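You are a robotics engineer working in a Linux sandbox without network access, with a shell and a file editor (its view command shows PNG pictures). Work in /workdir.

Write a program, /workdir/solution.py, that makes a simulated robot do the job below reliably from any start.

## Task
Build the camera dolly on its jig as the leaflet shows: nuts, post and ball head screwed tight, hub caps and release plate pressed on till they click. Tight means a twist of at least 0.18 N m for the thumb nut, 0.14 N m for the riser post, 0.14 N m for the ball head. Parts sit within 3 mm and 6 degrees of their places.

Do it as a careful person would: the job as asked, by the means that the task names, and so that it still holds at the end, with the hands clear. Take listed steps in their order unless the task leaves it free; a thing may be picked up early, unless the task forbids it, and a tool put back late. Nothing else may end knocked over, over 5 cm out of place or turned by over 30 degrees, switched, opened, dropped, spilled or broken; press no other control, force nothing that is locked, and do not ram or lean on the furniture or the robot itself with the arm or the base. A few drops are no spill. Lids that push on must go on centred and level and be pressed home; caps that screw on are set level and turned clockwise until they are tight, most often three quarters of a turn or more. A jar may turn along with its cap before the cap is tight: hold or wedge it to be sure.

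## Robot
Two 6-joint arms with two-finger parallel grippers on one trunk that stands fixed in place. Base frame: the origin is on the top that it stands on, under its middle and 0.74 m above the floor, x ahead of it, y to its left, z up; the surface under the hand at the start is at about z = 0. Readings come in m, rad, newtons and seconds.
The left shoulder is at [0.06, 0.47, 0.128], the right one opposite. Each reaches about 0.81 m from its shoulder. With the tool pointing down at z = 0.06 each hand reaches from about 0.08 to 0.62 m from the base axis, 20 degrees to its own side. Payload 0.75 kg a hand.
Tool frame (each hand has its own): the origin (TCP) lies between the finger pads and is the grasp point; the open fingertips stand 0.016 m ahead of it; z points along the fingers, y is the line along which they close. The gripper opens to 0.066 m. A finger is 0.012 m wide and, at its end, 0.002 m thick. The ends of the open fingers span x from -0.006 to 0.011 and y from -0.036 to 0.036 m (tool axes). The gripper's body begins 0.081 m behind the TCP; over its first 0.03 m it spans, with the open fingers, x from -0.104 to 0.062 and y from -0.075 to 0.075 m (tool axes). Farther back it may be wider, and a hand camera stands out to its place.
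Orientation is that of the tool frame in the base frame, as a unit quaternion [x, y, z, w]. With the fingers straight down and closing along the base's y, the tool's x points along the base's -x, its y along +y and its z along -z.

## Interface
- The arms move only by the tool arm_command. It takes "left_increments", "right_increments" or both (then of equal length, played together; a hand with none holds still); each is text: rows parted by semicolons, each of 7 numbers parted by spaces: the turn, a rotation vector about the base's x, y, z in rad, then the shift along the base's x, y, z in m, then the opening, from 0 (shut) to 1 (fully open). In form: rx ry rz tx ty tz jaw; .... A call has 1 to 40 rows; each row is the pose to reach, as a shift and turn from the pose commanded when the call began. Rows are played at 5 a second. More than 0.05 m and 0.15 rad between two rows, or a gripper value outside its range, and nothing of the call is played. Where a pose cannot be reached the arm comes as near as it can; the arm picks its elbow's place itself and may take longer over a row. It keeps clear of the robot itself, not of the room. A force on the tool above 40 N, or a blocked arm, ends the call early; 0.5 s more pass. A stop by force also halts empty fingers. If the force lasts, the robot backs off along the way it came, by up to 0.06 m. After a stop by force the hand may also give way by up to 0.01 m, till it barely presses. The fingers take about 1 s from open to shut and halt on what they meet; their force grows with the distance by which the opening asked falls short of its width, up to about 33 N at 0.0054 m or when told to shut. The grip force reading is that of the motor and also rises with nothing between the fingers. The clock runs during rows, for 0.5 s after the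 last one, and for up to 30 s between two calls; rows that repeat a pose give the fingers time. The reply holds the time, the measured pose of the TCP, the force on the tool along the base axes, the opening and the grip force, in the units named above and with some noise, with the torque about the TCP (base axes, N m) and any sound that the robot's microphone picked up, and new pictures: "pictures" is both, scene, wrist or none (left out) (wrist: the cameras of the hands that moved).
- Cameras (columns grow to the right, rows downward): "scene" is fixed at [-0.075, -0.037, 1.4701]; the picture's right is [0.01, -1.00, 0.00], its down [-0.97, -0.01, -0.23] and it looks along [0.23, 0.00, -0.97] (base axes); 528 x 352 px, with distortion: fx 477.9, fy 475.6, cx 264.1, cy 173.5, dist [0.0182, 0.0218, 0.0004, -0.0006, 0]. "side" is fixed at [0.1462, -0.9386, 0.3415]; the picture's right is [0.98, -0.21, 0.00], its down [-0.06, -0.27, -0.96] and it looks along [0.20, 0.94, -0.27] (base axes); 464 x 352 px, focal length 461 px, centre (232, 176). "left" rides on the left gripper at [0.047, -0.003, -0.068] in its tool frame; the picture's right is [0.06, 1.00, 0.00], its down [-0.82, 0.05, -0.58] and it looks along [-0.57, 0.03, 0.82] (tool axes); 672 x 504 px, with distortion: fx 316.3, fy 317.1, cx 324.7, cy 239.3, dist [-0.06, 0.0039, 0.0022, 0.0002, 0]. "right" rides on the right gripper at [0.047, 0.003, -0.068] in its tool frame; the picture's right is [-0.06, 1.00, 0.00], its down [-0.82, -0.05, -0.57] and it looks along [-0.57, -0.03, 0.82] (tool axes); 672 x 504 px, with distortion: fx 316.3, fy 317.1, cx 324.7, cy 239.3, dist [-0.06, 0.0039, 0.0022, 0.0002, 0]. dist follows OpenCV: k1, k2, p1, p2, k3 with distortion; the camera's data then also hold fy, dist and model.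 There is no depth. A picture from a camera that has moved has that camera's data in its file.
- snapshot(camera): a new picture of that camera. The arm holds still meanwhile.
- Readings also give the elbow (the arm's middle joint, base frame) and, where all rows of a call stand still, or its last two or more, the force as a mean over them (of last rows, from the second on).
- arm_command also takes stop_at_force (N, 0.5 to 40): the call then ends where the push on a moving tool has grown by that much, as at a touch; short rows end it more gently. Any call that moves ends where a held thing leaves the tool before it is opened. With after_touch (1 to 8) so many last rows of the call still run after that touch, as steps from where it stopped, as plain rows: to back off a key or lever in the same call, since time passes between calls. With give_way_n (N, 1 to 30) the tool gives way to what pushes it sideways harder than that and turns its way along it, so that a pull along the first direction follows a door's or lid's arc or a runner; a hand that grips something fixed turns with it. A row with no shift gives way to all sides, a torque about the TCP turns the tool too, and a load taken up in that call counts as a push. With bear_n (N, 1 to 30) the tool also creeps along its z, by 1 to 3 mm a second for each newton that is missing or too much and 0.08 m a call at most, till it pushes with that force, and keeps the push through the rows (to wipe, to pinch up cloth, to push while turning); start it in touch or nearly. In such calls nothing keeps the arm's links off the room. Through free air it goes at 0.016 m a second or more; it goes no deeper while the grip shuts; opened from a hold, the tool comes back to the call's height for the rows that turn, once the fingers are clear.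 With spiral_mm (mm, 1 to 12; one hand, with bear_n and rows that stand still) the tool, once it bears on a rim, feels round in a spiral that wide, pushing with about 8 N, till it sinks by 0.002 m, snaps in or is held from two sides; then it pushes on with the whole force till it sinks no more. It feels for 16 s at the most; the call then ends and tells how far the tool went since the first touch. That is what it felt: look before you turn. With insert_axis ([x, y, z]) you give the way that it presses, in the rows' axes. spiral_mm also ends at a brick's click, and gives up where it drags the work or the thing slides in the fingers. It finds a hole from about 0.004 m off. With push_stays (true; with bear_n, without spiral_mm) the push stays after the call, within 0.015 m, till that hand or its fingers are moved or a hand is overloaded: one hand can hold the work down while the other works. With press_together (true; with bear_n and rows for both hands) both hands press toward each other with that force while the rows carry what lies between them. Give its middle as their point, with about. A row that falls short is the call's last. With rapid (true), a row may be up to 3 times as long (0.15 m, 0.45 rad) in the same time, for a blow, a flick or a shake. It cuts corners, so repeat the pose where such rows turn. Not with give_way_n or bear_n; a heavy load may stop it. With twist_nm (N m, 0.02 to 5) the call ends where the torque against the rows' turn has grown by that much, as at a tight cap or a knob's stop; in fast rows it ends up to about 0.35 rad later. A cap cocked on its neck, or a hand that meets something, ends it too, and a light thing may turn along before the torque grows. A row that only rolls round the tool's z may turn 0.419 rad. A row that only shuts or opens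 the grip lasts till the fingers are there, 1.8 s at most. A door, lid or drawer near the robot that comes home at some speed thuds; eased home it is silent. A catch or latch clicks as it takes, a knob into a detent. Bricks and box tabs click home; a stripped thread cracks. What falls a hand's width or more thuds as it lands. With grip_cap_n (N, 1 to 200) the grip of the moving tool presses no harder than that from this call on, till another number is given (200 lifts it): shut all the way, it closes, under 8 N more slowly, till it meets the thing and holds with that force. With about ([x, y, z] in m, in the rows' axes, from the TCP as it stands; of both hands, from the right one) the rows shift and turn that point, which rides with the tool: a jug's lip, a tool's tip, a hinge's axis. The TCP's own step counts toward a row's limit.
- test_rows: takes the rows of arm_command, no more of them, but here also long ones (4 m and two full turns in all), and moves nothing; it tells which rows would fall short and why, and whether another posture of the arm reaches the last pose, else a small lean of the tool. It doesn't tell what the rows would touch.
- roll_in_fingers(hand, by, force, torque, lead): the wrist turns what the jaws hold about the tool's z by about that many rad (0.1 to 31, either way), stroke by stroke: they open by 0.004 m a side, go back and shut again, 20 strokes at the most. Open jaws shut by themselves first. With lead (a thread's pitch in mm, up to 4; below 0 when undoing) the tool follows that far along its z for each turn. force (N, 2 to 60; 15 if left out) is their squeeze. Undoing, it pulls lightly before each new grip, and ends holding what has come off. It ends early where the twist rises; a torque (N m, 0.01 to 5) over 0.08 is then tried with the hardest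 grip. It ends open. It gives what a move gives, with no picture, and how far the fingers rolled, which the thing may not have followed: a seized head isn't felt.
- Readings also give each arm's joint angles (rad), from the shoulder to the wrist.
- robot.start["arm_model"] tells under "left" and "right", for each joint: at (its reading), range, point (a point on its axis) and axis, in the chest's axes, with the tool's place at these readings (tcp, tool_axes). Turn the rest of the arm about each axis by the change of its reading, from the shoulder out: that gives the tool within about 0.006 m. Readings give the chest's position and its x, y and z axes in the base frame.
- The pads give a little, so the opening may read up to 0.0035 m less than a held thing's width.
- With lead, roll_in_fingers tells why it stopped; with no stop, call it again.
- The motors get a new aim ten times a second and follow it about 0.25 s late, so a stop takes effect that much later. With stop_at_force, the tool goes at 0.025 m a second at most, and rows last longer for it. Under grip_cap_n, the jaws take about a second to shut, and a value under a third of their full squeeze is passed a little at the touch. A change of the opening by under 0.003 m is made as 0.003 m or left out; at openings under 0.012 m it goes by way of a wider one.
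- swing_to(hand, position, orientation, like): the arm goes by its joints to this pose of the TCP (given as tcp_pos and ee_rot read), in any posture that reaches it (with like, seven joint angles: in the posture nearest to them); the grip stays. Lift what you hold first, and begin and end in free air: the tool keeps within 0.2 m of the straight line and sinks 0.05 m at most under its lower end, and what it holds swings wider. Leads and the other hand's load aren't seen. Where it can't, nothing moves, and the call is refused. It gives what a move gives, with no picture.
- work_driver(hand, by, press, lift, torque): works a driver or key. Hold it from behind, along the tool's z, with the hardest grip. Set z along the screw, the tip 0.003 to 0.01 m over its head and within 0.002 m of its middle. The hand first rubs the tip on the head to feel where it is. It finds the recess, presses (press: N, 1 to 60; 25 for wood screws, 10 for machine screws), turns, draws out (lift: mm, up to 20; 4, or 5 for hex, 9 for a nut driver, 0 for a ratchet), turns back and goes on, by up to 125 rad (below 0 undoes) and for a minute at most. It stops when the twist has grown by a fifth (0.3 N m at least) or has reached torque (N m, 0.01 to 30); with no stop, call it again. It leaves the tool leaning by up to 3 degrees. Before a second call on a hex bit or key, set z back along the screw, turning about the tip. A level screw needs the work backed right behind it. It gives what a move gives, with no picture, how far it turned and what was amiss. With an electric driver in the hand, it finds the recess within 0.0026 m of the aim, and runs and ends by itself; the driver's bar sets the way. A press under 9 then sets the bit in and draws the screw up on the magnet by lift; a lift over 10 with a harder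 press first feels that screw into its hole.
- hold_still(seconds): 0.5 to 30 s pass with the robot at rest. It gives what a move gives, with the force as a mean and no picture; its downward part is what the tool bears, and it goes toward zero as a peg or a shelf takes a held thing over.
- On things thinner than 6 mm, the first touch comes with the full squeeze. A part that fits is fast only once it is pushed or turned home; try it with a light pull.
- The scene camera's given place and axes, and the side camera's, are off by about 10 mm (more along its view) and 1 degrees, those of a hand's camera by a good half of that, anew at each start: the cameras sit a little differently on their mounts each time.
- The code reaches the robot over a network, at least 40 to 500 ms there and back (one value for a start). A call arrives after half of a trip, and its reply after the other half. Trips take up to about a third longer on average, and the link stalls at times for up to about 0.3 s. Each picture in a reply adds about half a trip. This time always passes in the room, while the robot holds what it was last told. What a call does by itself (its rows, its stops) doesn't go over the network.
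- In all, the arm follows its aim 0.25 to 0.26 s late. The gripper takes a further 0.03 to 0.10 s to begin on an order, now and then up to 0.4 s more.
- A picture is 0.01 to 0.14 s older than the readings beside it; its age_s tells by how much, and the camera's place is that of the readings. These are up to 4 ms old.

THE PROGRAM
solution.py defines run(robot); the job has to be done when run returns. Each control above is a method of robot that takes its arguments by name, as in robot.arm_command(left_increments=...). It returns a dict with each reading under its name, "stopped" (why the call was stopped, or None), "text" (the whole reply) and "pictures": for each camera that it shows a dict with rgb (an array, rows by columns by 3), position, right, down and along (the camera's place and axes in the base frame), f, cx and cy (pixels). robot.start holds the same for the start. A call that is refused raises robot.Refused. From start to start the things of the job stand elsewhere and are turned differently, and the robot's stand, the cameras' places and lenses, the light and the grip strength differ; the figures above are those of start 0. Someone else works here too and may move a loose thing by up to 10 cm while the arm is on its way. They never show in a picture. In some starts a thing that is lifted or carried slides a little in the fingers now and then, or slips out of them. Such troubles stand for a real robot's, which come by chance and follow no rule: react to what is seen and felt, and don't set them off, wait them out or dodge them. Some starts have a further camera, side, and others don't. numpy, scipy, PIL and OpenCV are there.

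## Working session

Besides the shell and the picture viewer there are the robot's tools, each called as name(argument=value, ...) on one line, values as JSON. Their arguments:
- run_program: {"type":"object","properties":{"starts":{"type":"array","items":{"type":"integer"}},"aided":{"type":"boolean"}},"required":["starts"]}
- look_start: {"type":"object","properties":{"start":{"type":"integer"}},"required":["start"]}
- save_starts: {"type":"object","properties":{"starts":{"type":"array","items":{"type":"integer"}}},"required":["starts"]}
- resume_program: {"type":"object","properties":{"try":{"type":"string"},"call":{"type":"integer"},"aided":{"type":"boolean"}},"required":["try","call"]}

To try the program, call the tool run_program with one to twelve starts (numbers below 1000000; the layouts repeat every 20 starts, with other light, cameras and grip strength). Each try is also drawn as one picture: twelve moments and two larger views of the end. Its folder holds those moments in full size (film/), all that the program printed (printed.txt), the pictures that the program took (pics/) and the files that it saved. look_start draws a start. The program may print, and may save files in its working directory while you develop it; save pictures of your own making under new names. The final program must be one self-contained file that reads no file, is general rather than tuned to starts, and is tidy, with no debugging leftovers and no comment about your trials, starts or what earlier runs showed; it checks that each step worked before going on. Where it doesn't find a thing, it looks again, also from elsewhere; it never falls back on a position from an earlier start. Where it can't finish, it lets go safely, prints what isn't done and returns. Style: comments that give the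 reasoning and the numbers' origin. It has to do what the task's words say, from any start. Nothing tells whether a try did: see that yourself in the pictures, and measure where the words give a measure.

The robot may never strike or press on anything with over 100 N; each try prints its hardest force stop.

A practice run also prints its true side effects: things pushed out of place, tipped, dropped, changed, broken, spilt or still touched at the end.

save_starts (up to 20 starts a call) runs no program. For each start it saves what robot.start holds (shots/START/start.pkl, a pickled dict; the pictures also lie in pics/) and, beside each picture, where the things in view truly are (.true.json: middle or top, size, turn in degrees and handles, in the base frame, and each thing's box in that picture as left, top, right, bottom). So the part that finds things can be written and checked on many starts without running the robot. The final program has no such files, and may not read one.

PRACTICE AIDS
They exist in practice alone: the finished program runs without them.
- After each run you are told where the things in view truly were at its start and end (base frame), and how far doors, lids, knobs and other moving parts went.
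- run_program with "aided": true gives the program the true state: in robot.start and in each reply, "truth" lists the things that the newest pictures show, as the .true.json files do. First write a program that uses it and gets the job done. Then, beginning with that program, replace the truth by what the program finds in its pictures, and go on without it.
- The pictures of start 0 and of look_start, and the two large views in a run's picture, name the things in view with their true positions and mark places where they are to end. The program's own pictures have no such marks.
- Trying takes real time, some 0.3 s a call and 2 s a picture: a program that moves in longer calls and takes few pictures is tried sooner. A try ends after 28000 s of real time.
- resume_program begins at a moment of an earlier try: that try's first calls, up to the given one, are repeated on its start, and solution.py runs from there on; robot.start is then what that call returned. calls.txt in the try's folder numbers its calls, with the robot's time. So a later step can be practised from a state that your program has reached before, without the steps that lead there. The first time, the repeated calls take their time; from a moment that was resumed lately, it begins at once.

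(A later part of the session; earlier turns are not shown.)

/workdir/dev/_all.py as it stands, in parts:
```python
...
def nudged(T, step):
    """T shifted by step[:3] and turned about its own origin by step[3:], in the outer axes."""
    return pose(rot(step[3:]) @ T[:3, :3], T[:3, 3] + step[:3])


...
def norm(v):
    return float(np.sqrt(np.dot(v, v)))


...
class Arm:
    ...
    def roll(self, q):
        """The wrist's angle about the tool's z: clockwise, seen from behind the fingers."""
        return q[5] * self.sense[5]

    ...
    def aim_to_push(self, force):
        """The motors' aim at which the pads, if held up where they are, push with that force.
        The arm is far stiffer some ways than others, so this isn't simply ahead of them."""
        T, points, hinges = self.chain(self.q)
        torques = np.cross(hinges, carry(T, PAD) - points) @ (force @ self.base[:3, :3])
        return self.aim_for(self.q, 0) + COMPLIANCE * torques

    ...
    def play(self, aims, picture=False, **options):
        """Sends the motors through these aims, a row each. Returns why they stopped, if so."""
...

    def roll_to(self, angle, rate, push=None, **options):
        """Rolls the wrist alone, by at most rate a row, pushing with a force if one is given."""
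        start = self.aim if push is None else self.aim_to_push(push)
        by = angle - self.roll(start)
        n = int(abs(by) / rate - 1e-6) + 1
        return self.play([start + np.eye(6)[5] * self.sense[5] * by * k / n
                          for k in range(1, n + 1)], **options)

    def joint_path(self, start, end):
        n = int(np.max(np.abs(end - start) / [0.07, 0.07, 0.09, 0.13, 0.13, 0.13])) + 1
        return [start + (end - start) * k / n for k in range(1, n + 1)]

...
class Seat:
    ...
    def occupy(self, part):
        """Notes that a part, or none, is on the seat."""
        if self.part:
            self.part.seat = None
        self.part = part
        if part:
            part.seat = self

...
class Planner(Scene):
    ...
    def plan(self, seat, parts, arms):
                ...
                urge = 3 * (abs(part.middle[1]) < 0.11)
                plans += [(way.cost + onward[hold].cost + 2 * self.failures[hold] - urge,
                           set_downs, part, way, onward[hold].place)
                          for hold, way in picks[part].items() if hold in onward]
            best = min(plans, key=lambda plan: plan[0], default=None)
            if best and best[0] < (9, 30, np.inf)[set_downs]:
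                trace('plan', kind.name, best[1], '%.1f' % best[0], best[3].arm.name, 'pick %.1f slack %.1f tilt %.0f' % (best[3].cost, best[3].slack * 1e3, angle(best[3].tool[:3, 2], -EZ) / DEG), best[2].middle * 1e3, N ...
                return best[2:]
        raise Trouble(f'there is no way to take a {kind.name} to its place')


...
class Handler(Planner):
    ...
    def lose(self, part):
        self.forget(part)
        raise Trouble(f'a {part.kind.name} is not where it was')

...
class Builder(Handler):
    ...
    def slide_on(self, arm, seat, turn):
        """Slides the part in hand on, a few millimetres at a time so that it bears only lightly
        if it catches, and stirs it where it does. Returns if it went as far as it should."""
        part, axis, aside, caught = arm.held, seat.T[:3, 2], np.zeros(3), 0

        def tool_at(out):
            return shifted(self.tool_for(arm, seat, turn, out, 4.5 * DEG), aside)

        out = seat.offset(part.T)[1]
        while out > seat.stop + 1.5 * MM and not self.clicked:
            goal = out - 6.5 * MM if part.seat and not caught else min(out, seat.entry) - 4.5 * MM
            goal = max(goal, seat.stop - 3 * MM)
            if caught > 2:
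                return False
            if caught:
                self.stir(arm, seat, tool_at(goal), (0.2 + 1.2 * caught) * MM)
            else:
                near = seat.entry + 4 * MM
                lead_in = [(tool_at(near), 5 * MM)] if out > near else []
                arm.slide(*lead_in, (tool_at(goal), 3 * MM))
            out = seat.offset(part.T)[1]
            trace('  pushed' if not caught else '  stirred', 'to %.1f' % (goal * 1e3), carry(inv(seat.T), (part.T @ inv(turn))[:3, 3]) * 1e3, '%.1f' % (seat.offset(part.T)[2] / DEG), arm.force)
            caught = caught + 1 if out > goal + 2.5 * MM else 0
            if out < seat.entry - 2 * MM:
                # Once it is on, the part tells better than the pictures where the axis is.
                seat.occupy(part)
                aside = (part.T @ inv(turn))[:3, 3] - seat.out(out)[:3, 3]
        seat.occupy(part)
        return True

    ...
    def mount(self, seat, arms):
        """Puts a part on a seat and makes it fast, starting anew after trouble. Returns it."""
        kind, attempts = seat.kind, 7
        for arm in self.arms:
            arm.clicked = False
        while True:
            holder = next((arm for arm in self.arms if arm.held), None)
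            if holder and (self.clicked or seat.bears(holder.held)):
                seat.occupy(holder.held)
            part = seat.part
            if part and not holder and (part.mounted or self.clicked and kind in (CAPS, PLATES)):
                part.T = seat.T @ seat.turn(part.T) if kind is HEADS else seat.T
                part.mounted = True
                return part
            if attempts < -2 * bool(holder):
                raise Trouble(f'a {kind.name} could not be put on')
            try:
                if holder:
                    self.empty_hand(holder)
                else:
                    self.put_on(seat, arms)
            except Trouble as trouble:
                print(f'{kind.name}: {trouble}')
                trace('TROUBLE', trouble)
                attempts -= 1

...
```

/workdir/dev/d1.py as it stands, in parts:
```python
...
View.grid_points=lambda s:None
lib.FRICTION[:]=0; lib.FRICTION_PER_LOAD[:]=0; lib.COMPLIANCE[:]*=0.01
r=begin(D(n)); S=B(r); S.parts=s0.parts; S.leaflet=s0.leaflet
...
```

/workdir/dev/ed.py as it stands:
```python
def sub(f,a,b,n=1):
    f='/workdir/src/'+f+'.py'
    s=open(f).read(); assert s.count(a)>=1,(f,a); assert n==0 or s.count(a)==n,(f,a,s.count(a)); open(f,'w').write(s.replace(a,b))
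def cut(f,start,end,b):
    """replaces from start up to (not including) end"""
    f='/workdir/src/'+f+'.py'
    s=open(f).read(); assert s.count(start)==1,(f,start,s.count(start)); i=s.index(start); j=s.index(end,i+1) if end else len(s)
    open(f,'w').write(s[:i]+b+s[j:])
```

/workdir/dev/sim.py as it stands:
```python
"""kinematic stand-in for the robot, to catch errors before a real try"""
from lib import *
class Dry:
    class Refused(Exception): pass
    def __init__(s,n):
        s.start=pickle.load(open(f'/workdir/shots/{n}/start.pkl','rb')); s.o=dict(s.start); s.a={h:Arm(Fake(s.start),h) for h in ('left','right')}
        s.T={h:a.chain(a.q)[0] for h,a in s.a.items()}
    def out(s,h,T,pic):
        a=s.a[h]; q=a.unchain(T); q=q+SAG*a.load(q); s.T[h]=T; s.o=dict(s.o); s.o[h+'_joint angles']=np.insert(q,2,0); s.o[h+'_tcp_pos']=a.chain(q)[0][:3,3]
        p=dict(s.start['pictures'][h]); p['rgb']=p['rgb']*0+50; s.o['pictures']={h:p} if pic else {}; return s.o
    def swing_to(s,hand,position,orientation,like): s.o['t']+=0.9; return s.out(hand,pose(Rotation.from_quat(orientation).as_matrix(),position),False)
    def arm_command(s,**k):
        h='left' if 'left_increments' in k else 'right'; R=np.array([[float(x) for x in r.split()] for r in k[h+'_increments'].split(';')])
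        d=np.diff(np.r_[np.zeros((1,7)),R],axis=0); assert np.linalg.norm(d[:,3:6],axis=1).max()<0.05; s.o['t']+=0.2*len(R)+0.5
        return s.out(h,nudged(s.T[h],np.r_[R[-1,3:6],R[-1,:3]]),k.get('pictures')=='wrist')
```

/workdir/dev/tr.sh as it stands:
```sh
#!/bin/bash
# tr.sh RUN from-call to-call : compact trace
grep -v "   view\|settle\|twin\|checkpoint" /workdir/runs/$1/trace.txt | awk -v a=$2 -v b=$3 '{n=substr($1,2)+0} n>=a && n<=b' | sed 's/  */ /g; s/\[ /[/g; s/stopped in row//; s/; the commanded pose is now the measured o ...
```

```bash
cd /workdir/dev; python - <<'E'
from ed import *
cut('e_arm','    def roll_to(self','    def joint_path','''    def roll_to(self, angle, rate, push=None, **options):
        """Rolls the wrist alone, by at most rate a row, pushing with a force if one is given.
        The push has a row of its own, as only a row that does nothing else may roll quickly."""
        start = self.aim if push is None else self.aim_to_push(push)
        by = angle - self.roll(start)
        n = int(abs(by) / rate - 1e-6) + 1
        return self.play([start + np.eye(6)[5] * self.sense[5] * by * k / n
                          for k in range(push is None, n + 1)], **options)

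''')
E
./tr.sh 017_start18 14 62 135; ./tr.sh 017_start14 14 50 135 | grep -v "grip\|deck"; for r in 0 2 7 17; do grep -E "pushed|stirred|on seat" ../runs/017_start$r/trace.txt | head -16 | sed 's/  */ /g' | cut -c1-100; echo; done
```

```text
[15 67] deck 0.61 1468 [-0.14 -0.3 0.04 1.06 0.32 -0.45]
[15 67] spot thumb nut 0.79 [34.85 330.17 18.0] [0.0 0.0 1.0] 2
[15 67] spot thumb nut 0.79 [-12.07 -357.17 17.99] [0.0 -0.0 1.0] 1
[15 67] spot thumb nut 0.53 [-45.61 480.1 10.1] [-0.99 0.06 -0.14] 0
[15 67] spot thumb nut 0.53 [-4.1 480.32 9.76] [1.0 0.01 -0.03] 0
[15 67] spot thumb nut 0.52 [-3.87 478.31 14.33] [-1.0 -0.05 -0.0] 0
[15 67] spot thumb nut 0.52 [-4.15 480.36 9.69] [1.0 -0.0 -0.03] 0
[15 67] spot thumb nut 0.52 [-46.07 483.07 4.82] [0.99 -0.01 0.13] 0
[15 67] spot thumb nut 0.47 [-44.6 479.0 14.17] [-0.99 -0.07 0.15] 0
[15 67] spot release plate 0.86 [-62.39 -266.79 18.2] [0.0 0.0 1.0] 1
[15 67] spot release plate 0.39 [-78.58 467.57 12.89] [-0.03 0.99 -0.12] 0
[15 67] spot release plate 0.38 [-83.17 472.06 19.07] [0.1 -0.99 0.11] 0
[15 67] spot axle 0.72 [140.99 218.22 18.93] [-0.0 -0.0 1.0] 2
[15 67] spot axle 0.71 [113.87 -203.02 18.96] [-0.0 -0.0 1.0] 1
[15 67] spot axle 0.42 [-251.0 -520.27 1.51] [0.04 0.97 -0.25] 0
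[15 67] spot ball head 0.67 [116.95 -287.14 31.21] [-0.01 0.99 0.11] 1
[15 67] spot riser post 0.7 [-67.66 296.89 23.31] [-0.99 -0.11 -0.0] 1
[15 67] spot riser post 0.38 [-255.98 -522.55 11.64] [1.0 0.02 -0.03] 0
[15 67] plan axle 0 0.6 right pick 0.2 slack 5.0 tilt 15 [113.87 -203.02 18.96] None
[17 106] track axle 0.82 0.82 [0.63 0.43 -0.09 -3.02 3.73 -3.95] tilt 0.3
[19 110] grabbed w 21.1 of 22.0 [0.22 2.08 1.83 9.41 -6.29 -3.03] [5.1 2.7 0.1]
[21 115] track axle 0.76 0.76 [-0.28 0.12 -0.38 0.62 -4.53 -3.08] tilt 1.3
[21 115] grip [1.87 0.38 1.79 5.2 -0.57 1.74]
[21 115] deck 0.65 335 [-0.32 0.4 -0.06 -1.37 0.36 3.01]
[22 117] pushed to 23.0 [0.42 -0.79 23.72] 0.4 [1.8 2.8 2.3]
[23 118] pushed to 17.2 [0.8 -0.89 15.72] 0.2 [-2.2 -2.5 -0.2]
[24 120] pushed to 9.2 [0.92 -1.4 9.89] 0.1 [2.1 1.7 2.2]
[25 121] pushed to 3.4 [1.12 -1.74 3.86] 0.1 [0.8 2.2 2.7]
[26 122] pushed to -2.6 [1.33 -1.82 3.48] 0.4 [1.8 2.5 14.8]
[27 126] stirred to -1.0 [1.26 -1.66 3.61] 0.2 [-0.7 -1.1 -2.4]
[28 130] stirred to -0.9 [1.84 -1.4 0.39] 0.1 [-1.9 -4.1 0.3]
[30 133] deck 0.71 547 [-0.01 0.37 -0.0 -1.18 0.64 16.62]
[30 133] track axle 0.84 0.84 [0.57 0.7 -0.06 -1.26 10.82 -4.92] tilt 0.7
[30 133] track axle 0.84 0.84 [0.57 0.62 -2.97 -2.51 10.51 -4.85] tilt 0.7
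[30 133] on seat axle 0.84 [0.9 -0.06 0.62]
[30 133] plan axle 0 0.4 left pick 0.1 slack 5.0 tilt 0 [140.99 218.22 18.93] None
[32 146] track axle 0.86 0.86 [0.09 0.1 -0.04 1.02 1.39 -4.14] tilt 0.1
[35 150] grabbed w 21.1 of 22.0 [0.37 -0.28 1.18 -1.8 -3.86 -1.8] [4.9 -3.1 0.0]
[37 156] track axle 0.77 0.77 [0.32 -0.28 0.31 2.35 6.42 1.46] tilt 0.5
[37 156] grip [0.07 0.45 0.88 6.36 2.48 -1.49]
[37 156] deck 0.65 371 [0.48 0.66 0.04 -0.33 -0.45 19.14]
[38 158] pushed to 23.0 [-0.25 0.63 21.93] 0.3 [6.0 -12.9 -0.1]
[39 159] pushed to 15.4 [-0.33 0.92 15.42] 0.1 [5.8 -8.9 0.3]
[40 160] pushed to 8.9 [0.39 0.64 6.76] 0.2 [1.4 -2.6 0.9]
[41 162] pushed to 0.3 [-0.65 0.25 1.0] 0.5 [1.1 -1.7 1.5]
[43 165] deck 0.7 479 [0.39 0.6 0.02 -0.12 -0.76 19.86]
[43 165] track axle 0.78 0.78 [-0.36 -0.46 -0.61 13.37 8.31 1.49] tilt 0.9
[43 165] track axle 0.78 0.78 [-0.37 -0.51 -3.59 10.24 9.44 1.56] tilt 0.8
[43 165] on seat axle 0.78 [0.63 -0.58 0.8]
[43 165] plan thumb nut 0 3.2 right pick 0.0 slack 5.0 tilt 0 [-12.07 -357.17 17.99] None
[45 173] track thumb nut 0.72 0.72 [-0.1 0.14 -0.01 1.16 0.04 36.62] tilt 0.0
[47 176] grabbed w 26.2 of 28.0 [-0.4 1.03 -1.18 -1.86 0.73 7.26] [-1.2 -0.3 -0.9]
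[49 183] track thumb nut 0.83 0.83 [-0.14 0.08 -0.93 -12.58 -3.61 -5.14] tilt 6.2
[49 183] grip [-0.36 0.28 -0.25 3.74 13.0 3.85]
[49 183] deck 0.58 420 [0.19 0.92 -0.02 -0.38 0.71 23.0]
[50 184] pushed to 7.0 [-0.03 -0.32 8.38] 4.6 [1.9 3.7 2.2]
[51 186] pushed to 3.5 [0.42 -0.28 5.68] 4.4 [-7.3 -10.9 -1.9]
[52 187] TROUBLE the right arm refused a move: row 1 steps farther than a row can; nothing moved
[56 197] deck 0.7 274 [0.02 0.15 0.01 0.02 -0.03 18.38]
[56 197] track thumb nut 0.8 0.8 [-0.01 -0.12 6.2 12.37 5.34 -1.19] tilt 0.8
[56 197] track thumb nut 0.79 0.79 [0.06 -0.1 1.01 14.01 3.9 -0.19] tilt 0.8
[56 197] on seat thumb nut 0.8 [0.12 6.2 0.77]
[59 202] grabbed w 27.2 of 28.0 [-0.94 -1.1 -2.02 -1.05 3.2 2.78] [8.8 9.1 6.4]
[60 203] TROUBLE the right arm refused a move: row 1 steps farther than a row can; nothing moved
[16 70] spot thumb nut 0.79 [-7.11 365.16 17.99] [0.0 0.0 1.0] 2
[16 70] spot thumb nut 0.71 [94.95 -411.19 9.34] [0.35 -0.14 0.93] 1
[16 70] spot thumb nut 0.53 [-46.29 483.09 4.72] [-0.99 0.02 0.16] 0
[16 70] spot thumb nut 0.53 [-4.09 480.42 9.59] [1.0 0.02 -0.03] 0
[16 70] spot thumb nut 0.52 [-4.1 479.85 10.26] [-1.0 0.0 -0.04] 0
[16 70] spot thumb nut 0.5 [-2.6 480.38 8.93] [-0.98 0.01 0.2] 0
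[16 70] spot thumb nut 0.46 [-44.48 479.12 14.39] [0.99 -0.02 0.15] 0
[16 70] spot thumb nut 0.42 [-46.41 481.76 6.25] [0.78 0.07 0.62] 0
[16 70] spot release plate 0.82 [-60.47 -291.83 18.2] [0.0 0.0 1.0] 1
[16 70] spot axle 0.77 [162.41 -73.11 10.99] [0.0 1.0 0.0] 2
[16 70] spot axle 0.73 [194.48 -271.69 11.48] [0.09 -0.16 0.98] 1
[16 70] spot ball head 0.71 [173.62 -368.23 21.28] [0.01 0.99 0.11] 1
[16 70] spot riser post 0.62 [-130.97 136.98 23.41] [-1.0 0.03 0.0] 1
[16 70] spot riser post 0.5 [-263.67 -563.94 12.41] [1.0 -0.04 0.0] 0
[16 70] plan axle 0 0.8 right pick 0.4 slack 5.0 tilt 14 [194.48 -271.69 11.48] None
[17 105] track axle 0.0 0.0 [-0.02 -0.06 1.24 -17.35 -0.48 -6.01] tilt 9.5
[17 105] TROUBLE a axle is not where it was
[19 112] spot axle 0.59 [268.13 -336.48 7.95] [-0.0 -0.0 1.0] 1
[19 112] plan axle 0 0.7 right pick 0.3 slack 5.0 tilt 15 [268.13 -336.48 7.95] None
[20 117] track axle 0.86 0.86 [0.24 0.21 0.01 -4.44 3.68 0.56] tilt 0.3
[23 122] grabbed w 21.1 of 22.0 [-0.75 -0.34 0.37 1.73 -1.17 0.48] [-2.9 -1.2 -0.1]
[25 132] track axle 0.75 0.75 [-0.16 0.36 0.29 1.43 6.49 0.41] tilt 0.3
[26 134] pushed to 23.0 [0.48 0.16 21.45] 0.2 [2.3 2.3 1.9]
[27 136] pushed to 14.9 [1.09 -0.19 15.06] 0.1 [2.3 2.1 1.2]
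[28 137] pushed to 8.6 [1.29 -0.29 8.87] 0.1 [0.0 0.9 1.3]
[29 138] pushed to 2.4 [1.49 -0.52 2.77] 0.1 [1.6 0.3 2.3]
[30 140] pushed to -3.0 [1.25 -0.59 0.24] 0.0 [-1.7 -4.1 6.6]
[32 143] track axle 0.8 0.8 [0.71 0.4 0.31 -5.35 -6.65 -7.16] tilt 0.5
[32 143] track axle 0.81 0.81 [0.98 0.53 -2.87 -2.63 -23.62 -6.62] tilt 1.4
[32 143] on seat axle 0.81 [1.11 0.13 1.36]
[32 143] plan axle 1 9.2 right pick 2.6 slack 5.0 tilt 4 [162.41 -73.11 10.99] [55.0 -275.0 11.0]
[33 146] track axle 0.86 0.86 [0.12 0.17 0.01 -2.75 4.51 -1.64] tilt 90.1
[36 152] grabbed w 15.7 of 16.0 [0.94 0.36 6.3 0.71 -1.62 -1.39] [-7.7 -9.4 -2.0]
[38 158] track axle 0.58 0.72 [1.12 -5.08 4.86 -36.79 -0.15 -2.01] tilt 42.7
[39 162] down [-0.98 0.98 0.09 -0.37 2.11 7.36] [0.3 -1.7 5.8]
[41 166] track axle 0.61 0.61 [-1.44 -2.27 -0.11 -0.71 2.96 0.06] tilt 0.2
[41 166] plan axle 0 0.1 right pick 0.1 slack 5.0 tilt 0 [53.58 -277.27 18.89] None
[42 171] track axle 0.87 0.87 [0.36 -0.89 -1.16 -51.11 -13.04 -1.37] tilt 3.0
[45 176] grabbed w 21.2 of 22.0 [0.36 -0.12 -0.46 -1.61 1.91 -0.29] [-1.1 -0.9 -0.1]
[47 184] track axle 0.77 0.77 [-0.21 0.11 0.99 -8.03 16.34 0.09] tilt 0.8
[48 186] pushed to 23.0 [0.47 0.36 22.74] 0.1 [0.2 2.1 1.3]
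[49 188] pushed to 16.2 [0.72 0.25 15.94] 0.1 [0.3 1.0 1.7]
[50 189] pushed to 9.4 [0.94 0.31 9.11] 0.1 [1.2 2.4 2.0]
[22 113] pushed to 23.0 [-0.17 -0.13 22.83] 0.4 [2.10 2.70 1.70]
[23 114] pushed to 16.3 [ 0.74 -0.83 17.88] 0.4 [1.70 2.40 2.50]
[24 115] pushed to 11.4 [ 1.29 -1.13 11.66] 0.2 [1.80 1.60 2.30]
[25 116] pushed to 5.2 [ 0.66 -0.53 1.44] 0.4 [-6.40 -9.20 -2.20]
[27 120] on seat axle 0.80 [ 0.10 -0.47 0.45]
[42 160] pushed to 23.0 [-1.68 -0.24 29.35] 0.6 [ 1.30 -3.10 15.50]
[43 164] stirred to 23.0 [-0.28 -1.27 23.14] 0.2 [ 4.40 -11.10 -0.30]
[44 165] pushed to 16.6 [-0.28 -0.59 18.76] 0.2 [ 0.00 -2.50 7.70]
[45 166] pushed to 12.3 [-0.96 -0.93 17.93] 0.5 [ 1.90 -4.20 10.90]
[46 170] stirred to 13.4 [-2.71 -0.88 17.57] 0.5 [ 3.50 -9.60 2.10]
[47 174] stirred to 13.1 [-2.80 -0.89 11.89] 0.2 [ 1.60 -4.40 -3.20]
[48 175] pushed to 5.4 [-2.76 -1.07 7.07] 0.2 [ 0.90 -1.50 2.30]
[49 176] pushed to 0.6 [-3.09 -0.68 2.01] 0.1 [ 0.30 -1.80 1.90]
[50 177] pushed to -3.0 [-3.19 -0.67 -0.52] 0.1 [-0.10 1.10 9.90]
[52 181] on seat axle 0.81 [ 0.76 -0.52 0.50]
[58 198] pushed to 7.0 [-0.34 0.61 7.28] 0.2 [ 2.80 -3.50 3.10]

[22 120] pushed to 23.0 [ 2.92 -1.09 28.09] 0.8 [ 4.60 2.70 15.20]
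[23 124] stirred to 23.0 [ 1.87 -0.70 28.55] 0.9 [2.70 2.50 1.80]
[24 127] stirred to 23.0 [-0.13 -1.47 21.94] 0.2 [4.10 3.00 3.50]
[25 129] pushed to 15.4 [-0.19 -1.39 19.03] 0.1 [3.80 1.40 3.10]
[26 132] stirred to 14.5 [-0.39 -0.74 11.56] 0.1 [ 9.00 7.00 -0.60]
[27 134] pushed to 5.1 [ 0.07 -1.41 5.13] 0.1 [ 2.10 0.50 10.30]
[28 135] pushed to -1.4 [ 0.53 -1.33 3.92] 0.4 [ 1.50 0.00 14.00]
[29 139] stirred to -0.6 [ 0.76 -0.94 1.67] 0.2 [9.10 8.60 0.70]
[30 140] pushed to -3.0 [ 0.99 -0.52 0.95] 0.3 [-2.70 -3.40 8.50]
[32 144] on seat axle 0.82 [0.57 0.57 1.01]
[40 168] pushed to 23.0 [-0.56 0.17 24.30] 0.2 [ 1.60 -4.00 1.40]
[41 169] pushed to 17.8 [-0.59 -0.31 19.77] 0.1 [ 0.00 -0.60 3.10]
[42 171] pushed to 13.3 [-0.51 -0.31 14.78] 0.1 [ 0.50 -1.90 3.60]
[43 172] pushed to 8.3 [-0.68 -0.48 9.60] 0.1 [ 0.90 -1.90 2.00]
[44 173] pushed to 3.1 [-0.71 -0.57 4.11] 0.2 [ 1.70 -1.20 3.50]
[45 174] pushed to -2.4 [-0.49 -0.37 2.52] 0.1 [-0.30 0.30 14.00]

[25 123] pushed to 23.0 [-0.79 -0.22 23.56] 0.3 [ 0.00 -1.60 1.60]
[26 125] pushed to 17.1 [-1.11 -0.15 18.42] 0.2 [ 1.20 -1.30 1.40]
[27 126] pushed to 11.9 [-1.21 -0.17 13.02] 0.2 [ 2.20 -1.20 1.90]
[28 127] pushed to 6.5 [-1.55 -0.29 8.60] 0.2 [ 0.90 -2.10 1.80]
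[29 129] pushed to 2.1 [-1.98 -0.25 4.17] 0.1 [ 1.30 -1.70 2.50]
[30 130] pushed to -2.3 [-2.01 -0.26 -0.03] 0.1 [ 1.20 -2.90 7.10]
[32 134] on seat axle 0.81 [ 1.02 -0.28 1.57]
[39 156] pushed to 23.0 [ 1.41 -1.24 26.97] 0.4 [0.30 0.50 9.70]
[40 160] stirred to 22.5 [ 0.73 -0.45 21.90] 0.2 [-2.20 -9.10 -1.70]
[41 162] pushed to 15.4 [ 1.25 -0.51 15.88] 0.0 [-0.70 1.80 2.40]
[42 163] pushed to 9.4 [ 1.07 -0.43 11.30] 0.2 [ 0.00 -0.50 3.70]
[43 164] pushed to 4.8 [ 1.06 -0.35 6.29] 0.1 [ 0.50 -0.90 4.60]
[44 166] pushed to -0.2 [ 1.34 -0.60 3.08] 0.1 [-1.70 -4.10 8.30]
[45 170] stirred to -1.4 [ 1.50 -0.47 2.99] 0.4 [ -4.20 -13.90 3.80]
[46 174] stirred to -1.5 [ 1.38 -0.16 0.20] 0.1 [ -5.50 -16.40 0.70]
[48 178] on seat axle 0.82 [0.70 0.15 0.34]

[21 112] pushed to 23.0 [ 0.59 -0.55 23.18] 0.3 [0.80 0.50 1.80]
[22 113] pushed to 16.7 [ 1.05 -0.68 16.72] 0.3 [0.70 0.90 1.60]
[23 114] pushed to 10.2 [ 0.87 -0.25 9.06] 0.1 [-0.60 0.00 0.90]
[24 115] pushed to 2.6 [ 1.04 -0.49 2.86] 0.1 [0.90 0.50 2.00]
[25 116] pushed to -3.0 [ 0.79 -0.86 0.04] 0.2 [ 0.00 -1.70 7.70]
[27 120] on seat axle 0.83 [ 1.02 -0.20 0.27]
[34 144] pushed to 23.0 [-0.01 0.59 24.06] 0.1 [ 1.00 -1.90 1.90]
[35 145] pushed to 17.6 [-0.11 0.47 17.52] 0.0 [ 0.60 -1.80 1.60]
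[36 146] pushed to 11.0 [-0.43 0.12 11.06] 0.0 [ 0.70 -1.20 1.70]
[37 148] pushed to 4.6 [-0.34 0.06 4.25] 0.1 [ 0.10 -1.00 1.50]
[38 149] pushed to -2.2 [-1.15 0.03 2.80] 0.3 [ 0.50 -1.10 13.40]
[39 153] stirred to -1.7 [-1.49 0.27 -0.09] 0.2 [ 1.90 -4.70 -2.70]
[41 156] on seat axle 0.75 [ 0.61 -0.26 0.58]
[48 174] pushed to 7.0 [0.31 0.66 8.26] 0.4 [0.20 0.80 1.80]
[49 175] pushed to 3.5 [-0.27 0.73 5.66] 0.2 [-3.20 -3.00 5.50]
[54 185] on seat thumb nut 0.78 [0.12 6.29 0.52]
```

```bash
cd /workdir/dev; python - <<'E'
from ed import *
sub('i_build','''                # Once it is on, the part tells better than the pictures where the axis is.
                seat.occupy(part)
                aside = (part.T @ inv(turn))[:3, 3] - seat.out(out)[:3, 3]
''','''                # Once it is on, the part itself tells where the axis is, if only up to its play.
                seat.occupy(part)
                aside = 0.6 * ((part.T @ inv(turn))[:3, 3] - seat.out(out)[:3, 3])
''')
sub('i_build',"f'a {part.kind.name} is not where it was'","f'the {part.kind.name} is not where it was'")
sub('i_build',"f'a {kind.name} could not be put on'","f'the {kind.name} could not be put on'")
sub('h_plan',"take a {kind.name} to","take the {kind.name} to")
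E
python - <<'E'
s=open('/workdir/dev/sim.py').read()
s=s.replace("s.o['t']+=0.2*len(R)+0.5\n","s.o['t']+=0.2*len(R)+0.5\n        Ts=[s.T[h]]+[nudged(s.T[h],np.r_[r[3:6],r[:3]]) for r in R]\n        for A,B in zip(Ts,Ts[1:]):\n            g=gap(B,A); assert norm(g[3:])<0.15 or (norm(g[3:])<0.419 and norm(g[:3])<2e-4 and norm(np.cross(g[3:],A[:3,2]))<1e-3),g\n")
open('/workdir/dev/sim.py','w').write(s)
E
sed -i 's/lib.COMPLIANCE\[:\]\*=0.01/lib.COMPLIANCE[:]*=0.1/' d1.py; timeout 500 python d1.py 7 2>&1 | tail -5; grep -c TROUB /tmp/dry/trace.txt; sed -i 's/\\|checkpoint"/\\|checkpoint\\|] spot"/' tr.sh
```

```text
759.3999999999996 355 24.810780143
0
```

run_program(starts=[18,0,14,2,7,17], aided=true)

```text
start 18: the program ran to its end; ended at 328 s after 102 calls; force stops 0; side effects: none; picture: runs/018_start18/film.png
truly, at the start (base frame, m): dolly axle middle [0.506, 0.193, 0.019], turned -64.0 degrees; skate wheel middle [0.37, 0.125, 0.037], turned 0.0 degrees; skate wheel middle [0.37, -0.175, 0.037], turned 0.0 degrees; dolly axle middle [0.479, -0.228, 0.019], turned 38.0 degrees; skate wheel middle [0.37, 0.195, 0.037], turned 0.0 degrees; skate wheel middle [0.37, -0.245, 0.037], turned 0.0 degrees; thumb nut middle [0.4, 0.305, 0.018], turned 77.0 degrees; hub cap middle [0.285, 0.125, 0.019], turned 19.0 degrees; hub cap middle [0.285, -0.175, 0.019], turned 19.0 degrees; thumb nut middle [0.353, -0.382, 0.018], turned 103.0 degrees; hub cap middle [0.285, 0.195, 0.019], turned 19.0 degrees; hub cap middle [0.285, -0.245, 0.019], turned 19.0 degrees; riser post middle [0.297, 0.272, 0.024], turned 97.0 degrees; ball head middle [0.482, -0.312, 0.031], turned -175.0 degrees; release plate middle [0.303, -0.292, 0.018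], turned 69.0 degrees; dolly deck middle [0.365, -0.025, 0.051], turned -90.0 degrees
truly, at the end (base frame, m): dolly axle middle [0.311, -0.022, 0.05], turned -89.0 degrees; skate wheel middle [0.38, 0.13, 0.037], turned 1.0 degrees; skate wheel middle [0.388, -0.169, 0.037], turned -179.0 degrees; dolly axle middle [0.448, -0.018, 0.05], turned 92.0 degrees; skate wheel middle [0.378, 0.2, 0.037], turned 1.0 degrees; skate wheel middle [0.389, -0.239, 0.037], turned 1.0 degrees; thumb nut middle [0.405, 0.311, 0.018], turned 78.0 degrees; hub cap middle [0.295, 0.128, 0.019], turned 20.0 degrees; hub cap middle [0.302, -0.172, 0.019], turned 20.0 degrees; thumb nut middle [0.448, -0.019, 0.067], turned 98.0 degrees; hub cap middle [0.293, 0.198, 0.019], turned 20.0 degrees; hub cap middle [0.304, -0.242, 0.019], turned 20.0 degrees; riser post middle [0.301, 0.274, 0.024], turned -170.0 degrees; ball head middle [0.502, -0.304, 0.031], turned -174.0 degrees; release plate middle [0.323, -0.288, 0.018], turned 70.0 degrees; red plug middle [0.319, 0.445, 0.007], turned -2.0 degrees
thumb nut: the right arm was stopped: stopped in row 4 (right hand): the held thing left the tool; the commanded pose is now the measured one
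thumb nut: no thumb nut is to be seen
thumb nut: there is no way to take the thumb nut to its place
thumb nut: there is no way to take the thumb nut to its place
thumb nut: there is no way to take the thumb nut to its place
thumb nut: there is no way to take the thumb nut to its place
thumb nut: there is no way to take the thumb nut to its place
thumb nut: there is no way to take the thumb nut to its place
END Trouble('the thumb nut could not be put on')
mounted 2 t 328 calls 103 cpu 52

start 0: the program ran to its end; ended at 640 s after 218 calls; force stops 0; side effects: dl deck was pushed out of place; picture: runs/018_start0/film.png
truly, at the start (base frame, m): dolly axle middle [0.35, 0.089, 0.019], turned 161.0 degrees; skate wheel middle [0.32, 0.175, 0.037], turned 0.0 degrees; skate wheel middle [0.32, -0.125, 0.037], turned 0.0 degrees; dolly axle middle [0.433, -0.2, 0.019], turned -132.0 degrees; skate wheel middle [0.32, 0.245, 0.037], turned 0.0 degrees; skate wheel middle [0.32, -0.195, 0.037], turned 0.0 degrees; thumb nut middle [0.188, 0.256, 0.018], turned 120.0 degrees; hub cap middle [0.235, 0.175, 0.019], turned 19.0 degrees; hub cap middle [0.235, -0.125, 0.019], turned 19.0 degrees; thumb nut middle [0.291, -0.383, 0.012], turned 86.0 degrees; hub cap middle [0.235, 0.245, 0.019], turned 19.0 degrees; hub cap middle [0.235, -0.195, 0.019], turned 19.0 degrees; riser post middle [0.439, 0.389, 0.024], turned 122.0 degrees; ball head middle [0.494, -0.363, 0.023], turned -126.0 degrees; release plate middle [0.148, -0.149, 0.007], turned 2.0 degrees; dolly deck middle [0.315, 0.025, 0.051], turned -90.0 degrees
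truly, at the end (base frame, m): dolly axle middle [0.389, 0.118, 0.037], turned -1.0 degrees; skate wheel middle [0.48, 0.09, 0.022], turned -120.0 degrees; skate wheel middle [0.336, -0.156, 0.037], turned -2.0 degrees; dolly axle middle [0.392, -0.017, 0.063], turned 179.0 degrees; skate wheel middle [0.345, 0.214, 0.037], turned 178.0 degrees; skate wheel middle [0.333, -0.226, 0.037], turned -2.0 degrees; thumb nut middle [0.395, -0.013, 0.077], turned 165.0 degrees; hub cap middle [0.258, 0.146, 0.019], turned 17.0 degrees; hub cap middle [0.251, -0.153, 0.019], turned 17.0 degrees; thumb nut middle [0.446, 0.071, 0.027], turned 156.0 degrees; hub cap middle [0.26, 0.216, 0.019], turned 17.0 degrees; hub cap middle [0.249, -0.223, 0.019], turned 17.0 degrees; riser post middle [0.469, 0.356, 0.024], turned 31.0 degrees; ball head middle [0.504, -0.375, 0.023], turned -101.0 degrees; release plate middle [0.148, -0.149, 0.007], turned 2.0 degrees; dolly deck middle [0.391, 0.051, 0.051], turned 179.0 degrees
thumb nut: the thumb nut cannot be gripped on its stud
thumb nut: the thumb nut is not where it was
thumb nut: a straight move is out of reach
thumb nut: the thumb nut is not where it was
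thumb nut: the thumb nut is not where it was
thumb nut: no thumb nut is to be seen
thumb nut: the thumb nut cannot be gripped on its stud
thumb nut: the thumb nut is not where it was
END Trouble('the thumb nut could not be put on')
mounted 2 t 640 calls 219 cpu 86

start 14: the program ran to its end; ended at 966 s after 236 calls; force stops 0; side effects: dl deck was pushed out of place; picture: runs/018_start14/film.png
truly, at the start (base frame, m): dolly axle middle [0.477, -0.048, 0.011], turned 97.0 degrees; skate wheel middle [0.32, 0.175, 0.037], turned 0.0 degrees; skate wheel middle [0.32, -0.125, 0.037], turned 0.0 degrees; dolly axle middle [0.51, -0.248, 0.011], turned -9.0 degrees; skate wheel middle [0.32, 0.245, 0.037], turned 0.0 degrees; skate wheel middle [0.32, -0.195, 0.037], turned 0.0 degrees; thumb nut middle [0.308, 0.39, 0.018], turned 159.0 degrees; hub cap middle [0.235, 0.175, 0.019], turned 19.0 degrees; hub cap middle [0.235, -0.125, 0.019], turned 19.0 degrees; thumb nut middle [0.41, -0.386, 0.009], turned -102.0 degrees; hub cap middle [0.235, 0.245, 0.019], turned 19.0 degrees; hub cap middle [0.235, -0.195, 0.019], turned 19.0 degrees; riser post middle [0.184, 0.162, 0.024], turned 52.0 degrees; ball head middle [0.489, -0.343, 0.02], turned -8.0 degrees; release plate middle [0.255, -0.267, 0.018], turned -143.0 degrees; dolly deck middle [0.315, 0.025, 0.051], turned -90.0 degrees
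truly, at the end (base frame, m): dolly axle middle [0.373, 0.192, 0.043], turned -95.0 degrees; skate wheel middle [0.373, 0.246, 0.022], turned -7.0 degrees; skate wheel middle [0.318, -0.123, 0.037], turned -180.0 degrees; dolly axle middle [0.237, 0.203, 0.041], turned -95.0 degrees; skate wheel middle [0.316, 0.256, 0.037], turned -167.0 degrees; skate wheel middle [0.318, -0.193, 0.037], turned -180.0 degrees; thumb nut middle [0.237, 0.2, 0.056], turned 59.0 degrees; hub cap middle [0.246, 0.264, 0.019], turned -94.0 degrees; hub cap middle [0.233, -0.123, 0.019], turned 19.0 degrees; thumb nut middle [0.372, 0.187, 0.062], turned -54.0 degrees; hub cap middle [0.231, 0.254, 0.019], turned 160.0 degrees; hub cap middle [0.233, -0.193, 0.019], turned 19.0 degrees; riser post middle [0.205, 0.226, 0.023], turned 75.0 degrees; ball head middle [0.489, -0.343, 0.02], turned -8.0 degrees; release plate middle [0.253, -0.265, 0.018], turned -143.0 degrees; dolly deck middle [0.305, 0.198, 0.043], turned 85.0 degrees
thumb nut: the left arm was stopped: stopped in row 25 (left hand): the held thing left the tool; the commanded pose is now the measured one
thumb nut: the right arm was stopped: stopped in row 14 (right hand): the held thing left the tool; the commanded pose is now the measured one
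thumb nut: the thumb nut does not go on
thumb nut: the left arm was stopped: stopped in row 14 (left hand): the held thing left the tool; the commanded pose is now the measured one
thumb nut: the thumb nut is not where it was
thumb nut: no thumb nut is to be seen
thumb nut: no thumb nut is to be seen
thumb nut: no thumb nut is to be seen
thumb nut: no thumb nut is to be seen
END Trouble('the thumb nut could not be put on')
mounted 3 t 966 calls 237 cpu 121

start 2: the program ran to its end; ended at 428 s after 139 calls; force stops 0; side effects: none; picture: runs/018_start2/film.png
truly, at the start (base frame, m): dolly axle middle [0.47, 0.094, 0.019], turned 27.0 degrees; skate wheel middle [0.37, 0.125, 0.037], turned 0.0 degrees; skate wheel middle [0.37, -0.175, 0.037], turned 0.0 degrees; dolly axle middle [0.465, -0.215, 0.019], turned -90.0 degrees; skate wheel middle [0.37, 0.195, 0.037], turned 0.0 degrees; skate wheel middle [0.37, -0.245, 0.037], turned 0.0 degrees; thumb nut middle [0.393, 0.39, 0.014], turned 5.0 degrees; hub cap middle [0.285, 0.125, 0.019], turned 19.0 degrees; hub cap middle [0.285, -0.175, 0.019], turned 19.0 degrees; thumb nut middle [0.388, -0.438, 0.014], turned 4.0 degrees; hub cap middle [0.285, 0.195, 0.019], turned 19.0 degrees; hub cap middle [0.285, -0.245, 0.019], turned 19.0 degrees; riser post middle [0.463, 0.34, 0.024], turned 59.0 degrees; ball head middle [0.524, -0.245, 0.025], turned -84.0 degrees; release plate middle [0.25, -0.107, 0.018], turned -137.0 degrees; dolly deck middle [0.365, -0.025, 0.051], turned -90.0 degrees
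truly, at the end (base frame, m): dolly axle middle [0.285, -0.026, 0.05], turned -90.0 degrees; skate wheel middle [0.356, 0.124, 0.037], turned 1.0 degrees; skate wheel middle [0.36, -0.176, 0.037], turned -179.0 degrees; dolly axle middle [0.421, -0.026, 0.05], turned 90.0 degrees; skate wheel middle [0.356, 0.194, 0.037], turned 1.0 degrees; skate wheel middle [0.361, -0.246, 0.037], turned -179.0 degrees; thumb nut middle [0.393, 0.39, 0.014], turned 5.0 degrees; hub cap middle [0.271, 0.123, 0.019], turned 19.0 degrees; hub cap middle [0.275, -0.177, 0.019], turned 19.0 degrees; thumb nut middle [0.421, -0.027, 0.065], turned -149.0 degrees; hub cap middle [0.271, 0.193, 0.019], turned 19.0 degrees; hub cap middle [0.276, -0.247, 0.019], turned 19.0 degrees; riser post middle [0.446, 0.34, 0.024], turned 157.0 degrees; ball head middle [0.51, -0.247, 0.026], turned -86.0 degrees; release plate middle [0.239, -0.11, 0.018], turned -137.0 degrees; red plug middle [0.319, 0.445, 0.007], turned -2.0 degrees
thumb nut: the thumb nut cannot be gripped on its stud
thumb nut: the right arm was stopped: stopped in row 19 (right hand): the held thing left the tool; the commanded pose is now the measured one
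thumb nut: there is no way to take the thumb nut to its place
thumb nut: there is no way to take the thumb nut to its place
thumb nut: there is no way to take the thumb nut to its place
thumb nut: there is no way to take the thumb nut to its place
thumb nut: there is no way to take the thumb nut to its place
thumb nut: there is no way to take the thumb nut to its place
END Trouble('the thumb nut could not be put on')
mounted 2 t 428 calls 140 cpu 354

start 7: the program ran to its end; ended at 398 s after 137 calls; force stops 0; side effects: dl deck was pushed out of place; dl nut0 is still touched; picture: runs/018_start7/film.png
truly, at the start (base frame, m): dolly axle middle [0.445, 0.175, 0.019], turned 124.0 degrees; skate wheel middle [0.32, 0.225, 0.037], turned 0.0 degrees; skate wheel middle [0.32, -0.075, 0.037], turned 0.0 degrees; dolly axle middle [0.415, -0.115, 0.019], turned -90.0 degrees; skate wheel middle [0.32, 0.295, 0.037], turned 0.0 degrees; skate wheel middle [0.32, -0.145, 0.037], turned 0.0 degrees; thumb nut middle [0.231, 0.335, 0.018], turned -102.0 degrees; hub cap middle [0.235, 0.225, 0.019], turned 19.0 degrees; hub cap middle [0.235, -0.075, 0.019], turned 19.0 degrees; thumb nut middle [0.289, -0.302, 0.018], turned -117.0 degrees; hub cap middle [0.235, 0.295, 0.019], turned 19.0 degrees; hub cap middle [0.235, -0.145, 0.019], turned 19.0 degrees; riser post middle [0.369, 0.439, 0.024], turned 135.0 degrees; ball head middle [0.47, -0.267, 0.028], turned 18.0 degrees; release plate middle [0.15, -0.164, 0.013], turned -58.0 degrees; dolly deck middle [0.315, 0.075, 0.051], turned -90.0 degrees
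truly, at the end (base frame, m): dolly axle middle [0.359, 0.268, 0.057], turned -166.0 degrees; skate wheel middle [0.307, 0.262, 0.022], turned 112.0 degrees; skate wheel middle [0.318, -0.073, 0.037], turned -180.0 degrees; dolly axle middle [0.389, 0.136, 0.035], turned 14.0 degrees; skate wheel middle [0.308, 0.341, 0.022], turned 104.0 degrees; skate wheel middle [0.318, -0.143, 0.037], turned -180.0 degrees; thumb nut middle [0.362, 0.266, 0.072], turned 149.0 degrees; hub cap middle [0.231, 0.227, 0.019], turned 19.0 degrees; hub cap middle [0.232, -0.073, 0.019], turned 19.0 degrees; thumb nut middle [0.287, -0.3, 0.018], turned -117.0 degrees; hub cap middle [0.231, 0.297, 0.019], turned 19.0 degrees; hub cap middle [0.233, -0.143, 0.019], turned 19.0 degrees; riser post middle [0.363, 0.441, 0.024], turned 178.0 degrees; ball head middle [0.469, -0.265, 0.028], turned 17.0 degrees; release plate middle [0.147, -0.163, 0.013], turned -58.0 degrees; dolly deck middle [0.374, 0.202, 0.047], turned 14.0 degrees
thumb nut: the left arm was stopped: stopped in row 27 (left hand): the held thing left the tool; the commanded pose is now the measured one
thumb nut: something lies where a part was to be set down
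thumb nut: something lies where a part was to be set down
thumb nut: something lies where a part was to be set down
thumb nut: something lies where a part was to be set down
thumb nut: something lies where a part was to be set down
thumb nut: something lies where a part was to be set down
thumb nut: something lies where a part was to be set down
thumb nut: something lies where a part was to be set down
thumb nut: something lies where a part was to be set down
END Trouble('the thumb nut could not be put on')
mounted 2 t 398 calls 138 cpu 62

start 17: the program ran to its end; ended at 632 s after 205 calls; force stops 0; side effects: none; picture: runs/018_start17/film.png
truly, at the start (base frame, m): dolly axle middle [0.433, 0.152, 0.019], turned -153.0 degrees; skate wheel middle [0.32, 0.075, 0.037], turned 0.0 degrees; skate wheel middle [0.32, -0.225, 0.037], turned 0.0 degrees; dolly axle middle [0.486, -0.443, 0.008], turned -79.0 degrees; skate wheel middle [0.32, 0.145, 0.037], turned 0.0 degrees; skate wheel middle [0.32, -0.295, 0.037], turned 0.0 degrees; thumb nut middle [0.469, 0.219, 0.012], turned 172.0 degrees; hub cap middle [0.235, 0.075, 0.019], turned 19.0 degrees; hub cap middle [0.235, -0.225, 0.019], turned 19.0 degrees; thumb nut middle [0.334, -0.333, 0.018], turned -177.0 degrees; hub cap middle [0.235, 0.145, 0.019], turned 19.0 degrees; hub cap middle [0.235, -0.295, 0.019], turned 19.0 degrees; riser post middle [0.385, 0.272, 0.024], turned 28.0 degrees; ball head middle [0.363, -0.411, 0.031], turned 25.0 degrees; release plate middle [0.167, -0.263, 0.017], turned 158.0 degrees; dolly deck middle [0.315, -0.075, 0.051], turned -90.0 degrees
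truly, at the end (base frame, m): dolly axle middle [0.423, -0.048, 0.05], turned -85.0 degrees; skate wheel middle [0.347, 0.096, 0.037], turned -176.0 degrees; skate wheel middle [0.372, -0.202, 0.037], turned -176.0 degrees; dolly axle middle [0.288, -0.058, 0.05], turned 95.0 degrees; skate wheel middle [0.343, 0.166, 0.037], turned 5.0 degrees; skate wheel middle [0.378, -0.272, 0.037], turned -176.0 degrees; thumb nut middle [0.394, -0.043, 0.052], turned -116.0 degrees; hub cap middle [0.263, 0.09, 0.019], turned 23.0 degrees; hub cap middle [0.285, -0.209, 0.019], turned 23.0 degrees; thumb nut middle [0.423, -0.047, 0.065], turned -175.0 degrees; hub cap middle [0.257, 0.159, 0.019], turned 15.0 degrees; hub cap middle [0.29, -0.279, 0.019], turned 23.0 degrees; riser post middle [0.399, 0.295, 0.024], turned -48.0 degrees; ball head middle [0.427, -0.385, 0.031], turned 30.0 degrees; release plate middle [0.204, -0.255, 0.013], turned 164.0 degrees; dolly deck middle [0.355, -0.053, 0.051], turned -85.0 degrees
thumb nut: the thumb nut cannot be gripped on its stud
thumb nut: the thumb nut is not where it was
thumb nut: something lies where a part was to be set down
thumb nut: something lies where a part was to be set down
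thumb nut: the thumb nut does not go on
thumb nut: something lies where a part was to be set down
thumb nut: the thumb nut does not go on
thumb nut: the thumb nut cannot be gripped on its stud
END Trouble('the thumb nut could not be put on')
mounted 2 t 632 calls 206 cpu 101
```

```bash
cd /workdir/dev; for r in 18 7; do n=$(grep -m1 "plan thumb" ../runs/018_start$r/trace.txt | sed 's/^\[\([0-9]*\).*/\1/'); ./tr.sh 018_start$r $((n+6)) $((n+42)) 140 | grep -v "deck\|track" | head -36; echo; done
```

```text
[50 186] grip [-0.44 0.32 0.68 3.83 15.86 1.11]
[51 188] pushed to 7.0 [0.52 -1.0 5.51] 4.1 [0.1 -0.8 1.0]
[53 192] stroke -0.69 to 2.93 twist 0.07 spun 3.6 False [0.7 1.7 1.7] w 26.6 out 3.3
[56 198] regrip friction 0.02 [0.51 1.17 2.69 23.49 3.18 -4.8] [5.2 6.0 -0.8] bend 0.52
[57 200] w 26.9 [2.55 0.79 4.6] [5.6 4.5 -0.3] 0.03
[58 204] stroke -2.94 to 2.94 twist 0.02 spun 9.5 False [4.7 5.4 2.5] w 26.6 out 1.8
[61 210] regrip friction 0.02 [0.21 0.07 2.69 3.72 -2.99 5.63] [-9.1 -10.2 -2.1] bend 0.51
[62 212] w 27.2 [0.83 -0.54 3.28] [-4.6 -5.0 -0.3] -0.0
[63 215] stroke -2.95 to 2.93 twist 0.03 spun 15.4 False [-2.9 -3.9 0.7] w 26.9 out 2.7
[66 222] regrip friction 0.04 [0.82 1.17 2.95 6.34 -10.12 3.81] [3.9 5.7 0.7] bend 0.51
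[67 223] w 26.9 [2.52 -0.18 1.13] [-3.7 -5.3 -1.3] 0.01
[68 227] stroke -2.95 to 2.95 twist 0.05 spun 21.3 False [1.0 2.2 1.8] w 26.2 out 1.2
[71 233] regrip friction -0.0 [-0.19 -0.6 0.58 5.27 -7.94 -11.61] [8.1 9.7 -0.5] bend 0.53
[72 235] w 27.2 [0.08 -1.17 0.88] [-0.5 0.2 -0.4] -0.01
[73 240] stroke -2.94 to 2.93 twist 0.04 spun 27.1 False [0.3 0.3 2.7] w 26.6 out 0.4
[80 250] regrip friction 0.3 [-14.97 6.85 -2.08 12.9 43.52 -58.5] [-15.6 -9.3 -8.9] bend 0.52
[81 251] w 5.1 [-14.45 5.29 -1.36] [-0.2 -1.2 -1.0] -0.03
[83 254] regrip friction 0.3 [0.31 0.05 0.71 24.93 19.2 -85.11] [0.8 0.8 -2.9] bend 0.52
[84 255] w 24.6 [3.23 -1.95 1.6] [-1.6 -3.9 -0.8] -0.04
[85 257] stop  4 (right hand): the held thing left the tool
[86 258] stroke -2.87 to -1.91 twist 0.01 spun 28.1 True [-0.3 -0.7 0.1] w 0.0 out 2.5
[86 258] TROUBLE the right arm was stopped:  4 (right hand): the held thing left the tool

[62 214] grip [-1.33 -0.03 2.08 -3.31 24.2 0.79]
[63 216] pushed to 7.0 [0.04 0.44 8.38] 0.1 [2.1 -1.9 2.7]
[64 218] pushed to 3.5 [-0.25 0.28 5.39] 0.1 [1.7 0.1 9.2]
[66 223] stroke -2.5 to 2.94 twist 0.06 spun 5.4 False [3.2 -3.4 5.0] w 26.6 out 4.5
[69 229] regrip friction 0.0 [0.41 -0.39 1.25 25.08 0.83 -5.89] [-0.9 2.1 0.7] bend 0.96
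[70 231] w 27.1 [0.11 -0.58 1.14] [2.0 -2.8 -1.6] -0.01
[71 237] stroke -2.94 to 2.94 twist -0.01 spun 11.3 False [2.3 -2.5 1.6] w 26.6 out 4.6
[74 243] regrip friction -0.0 [0.08 0.1 -0.78 7.12 4.67 0.89] [7.5 -9.2 -0.1] bend 0.99
[75 245] w 27.2 [-0.33 0.58 -0.92] [-3.2 2.6 -0.4] -0.02
[76 249] stroke -2.94 to 2.94 twist 0.04 spun 17.2 False [0.1 -1.9 1.6] w 27.2 out 3.1
[78 254] regrip friction 0.01 [-0.26 -0.24 -0.24 6.2 4.37 -13.45] [-1.7 1.9 -1.0] bend 0.99
[79 256] w 27.3 [-0.65 0.29 -0.05] [-0.9 0.9 -0.7] -0.01
[80 260] stroke -2.94 to 2.94 twist 0.04 spun 23.1 False [2.0 -2.6 3.2] w 27.3 out 2.8
[82 265] regrip friction 0.01 [-0.78 0.17 -0.17 10.29 6.0 -15.21] [1.8 -1.8 -0.9] bend 0.99
[83 267] w 27.2 [-0.73 0.22 -0.05] [3.9 -2.6 -0.8] -0.0
[84 272] stroke -2.93 to 2.94 twist -0.03 spun 28.9 False [2.7 -3.4 5.1] w 27.1 out 1.6
[86 277] regrip friction -0.0 [-0.99 0.02 0.53 11.62 5.07 -10.04] [-0.3 1.2 -0.9] bend 0.99
[87 279] w 26.6 [-0.8 0.12 0.63] [3.2 -2.8 0.6] -0.03
[88 284] stop  12 (left hand): the torque grew by the amount asked
[89 285] stroke -2.94 to 0.86 twist 0.01 spun 32.7 True [-1.4 1.9 0.6] w 26.6 out 1.0
[91 287] tighten 0.923 lag 0.009 twist 0.05
[92 288] tighten 0.998 lag 0.004 twist 0.06
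[93 289] tighten 1.066 lag 0.006 twist 0.04
[94 290] tighten 1.136 lag 0.006 twist 0.04
[95 291] tighten 1.210 lag 0.002 twist 0.07
[96 292] tighten 1.279 lag 0.003 twist 0.02
[97 293] tighten 1.344 lag 0.008 twist 0.04
[98 294] tighten 1.417 lag 0.005 twist 0.06
```

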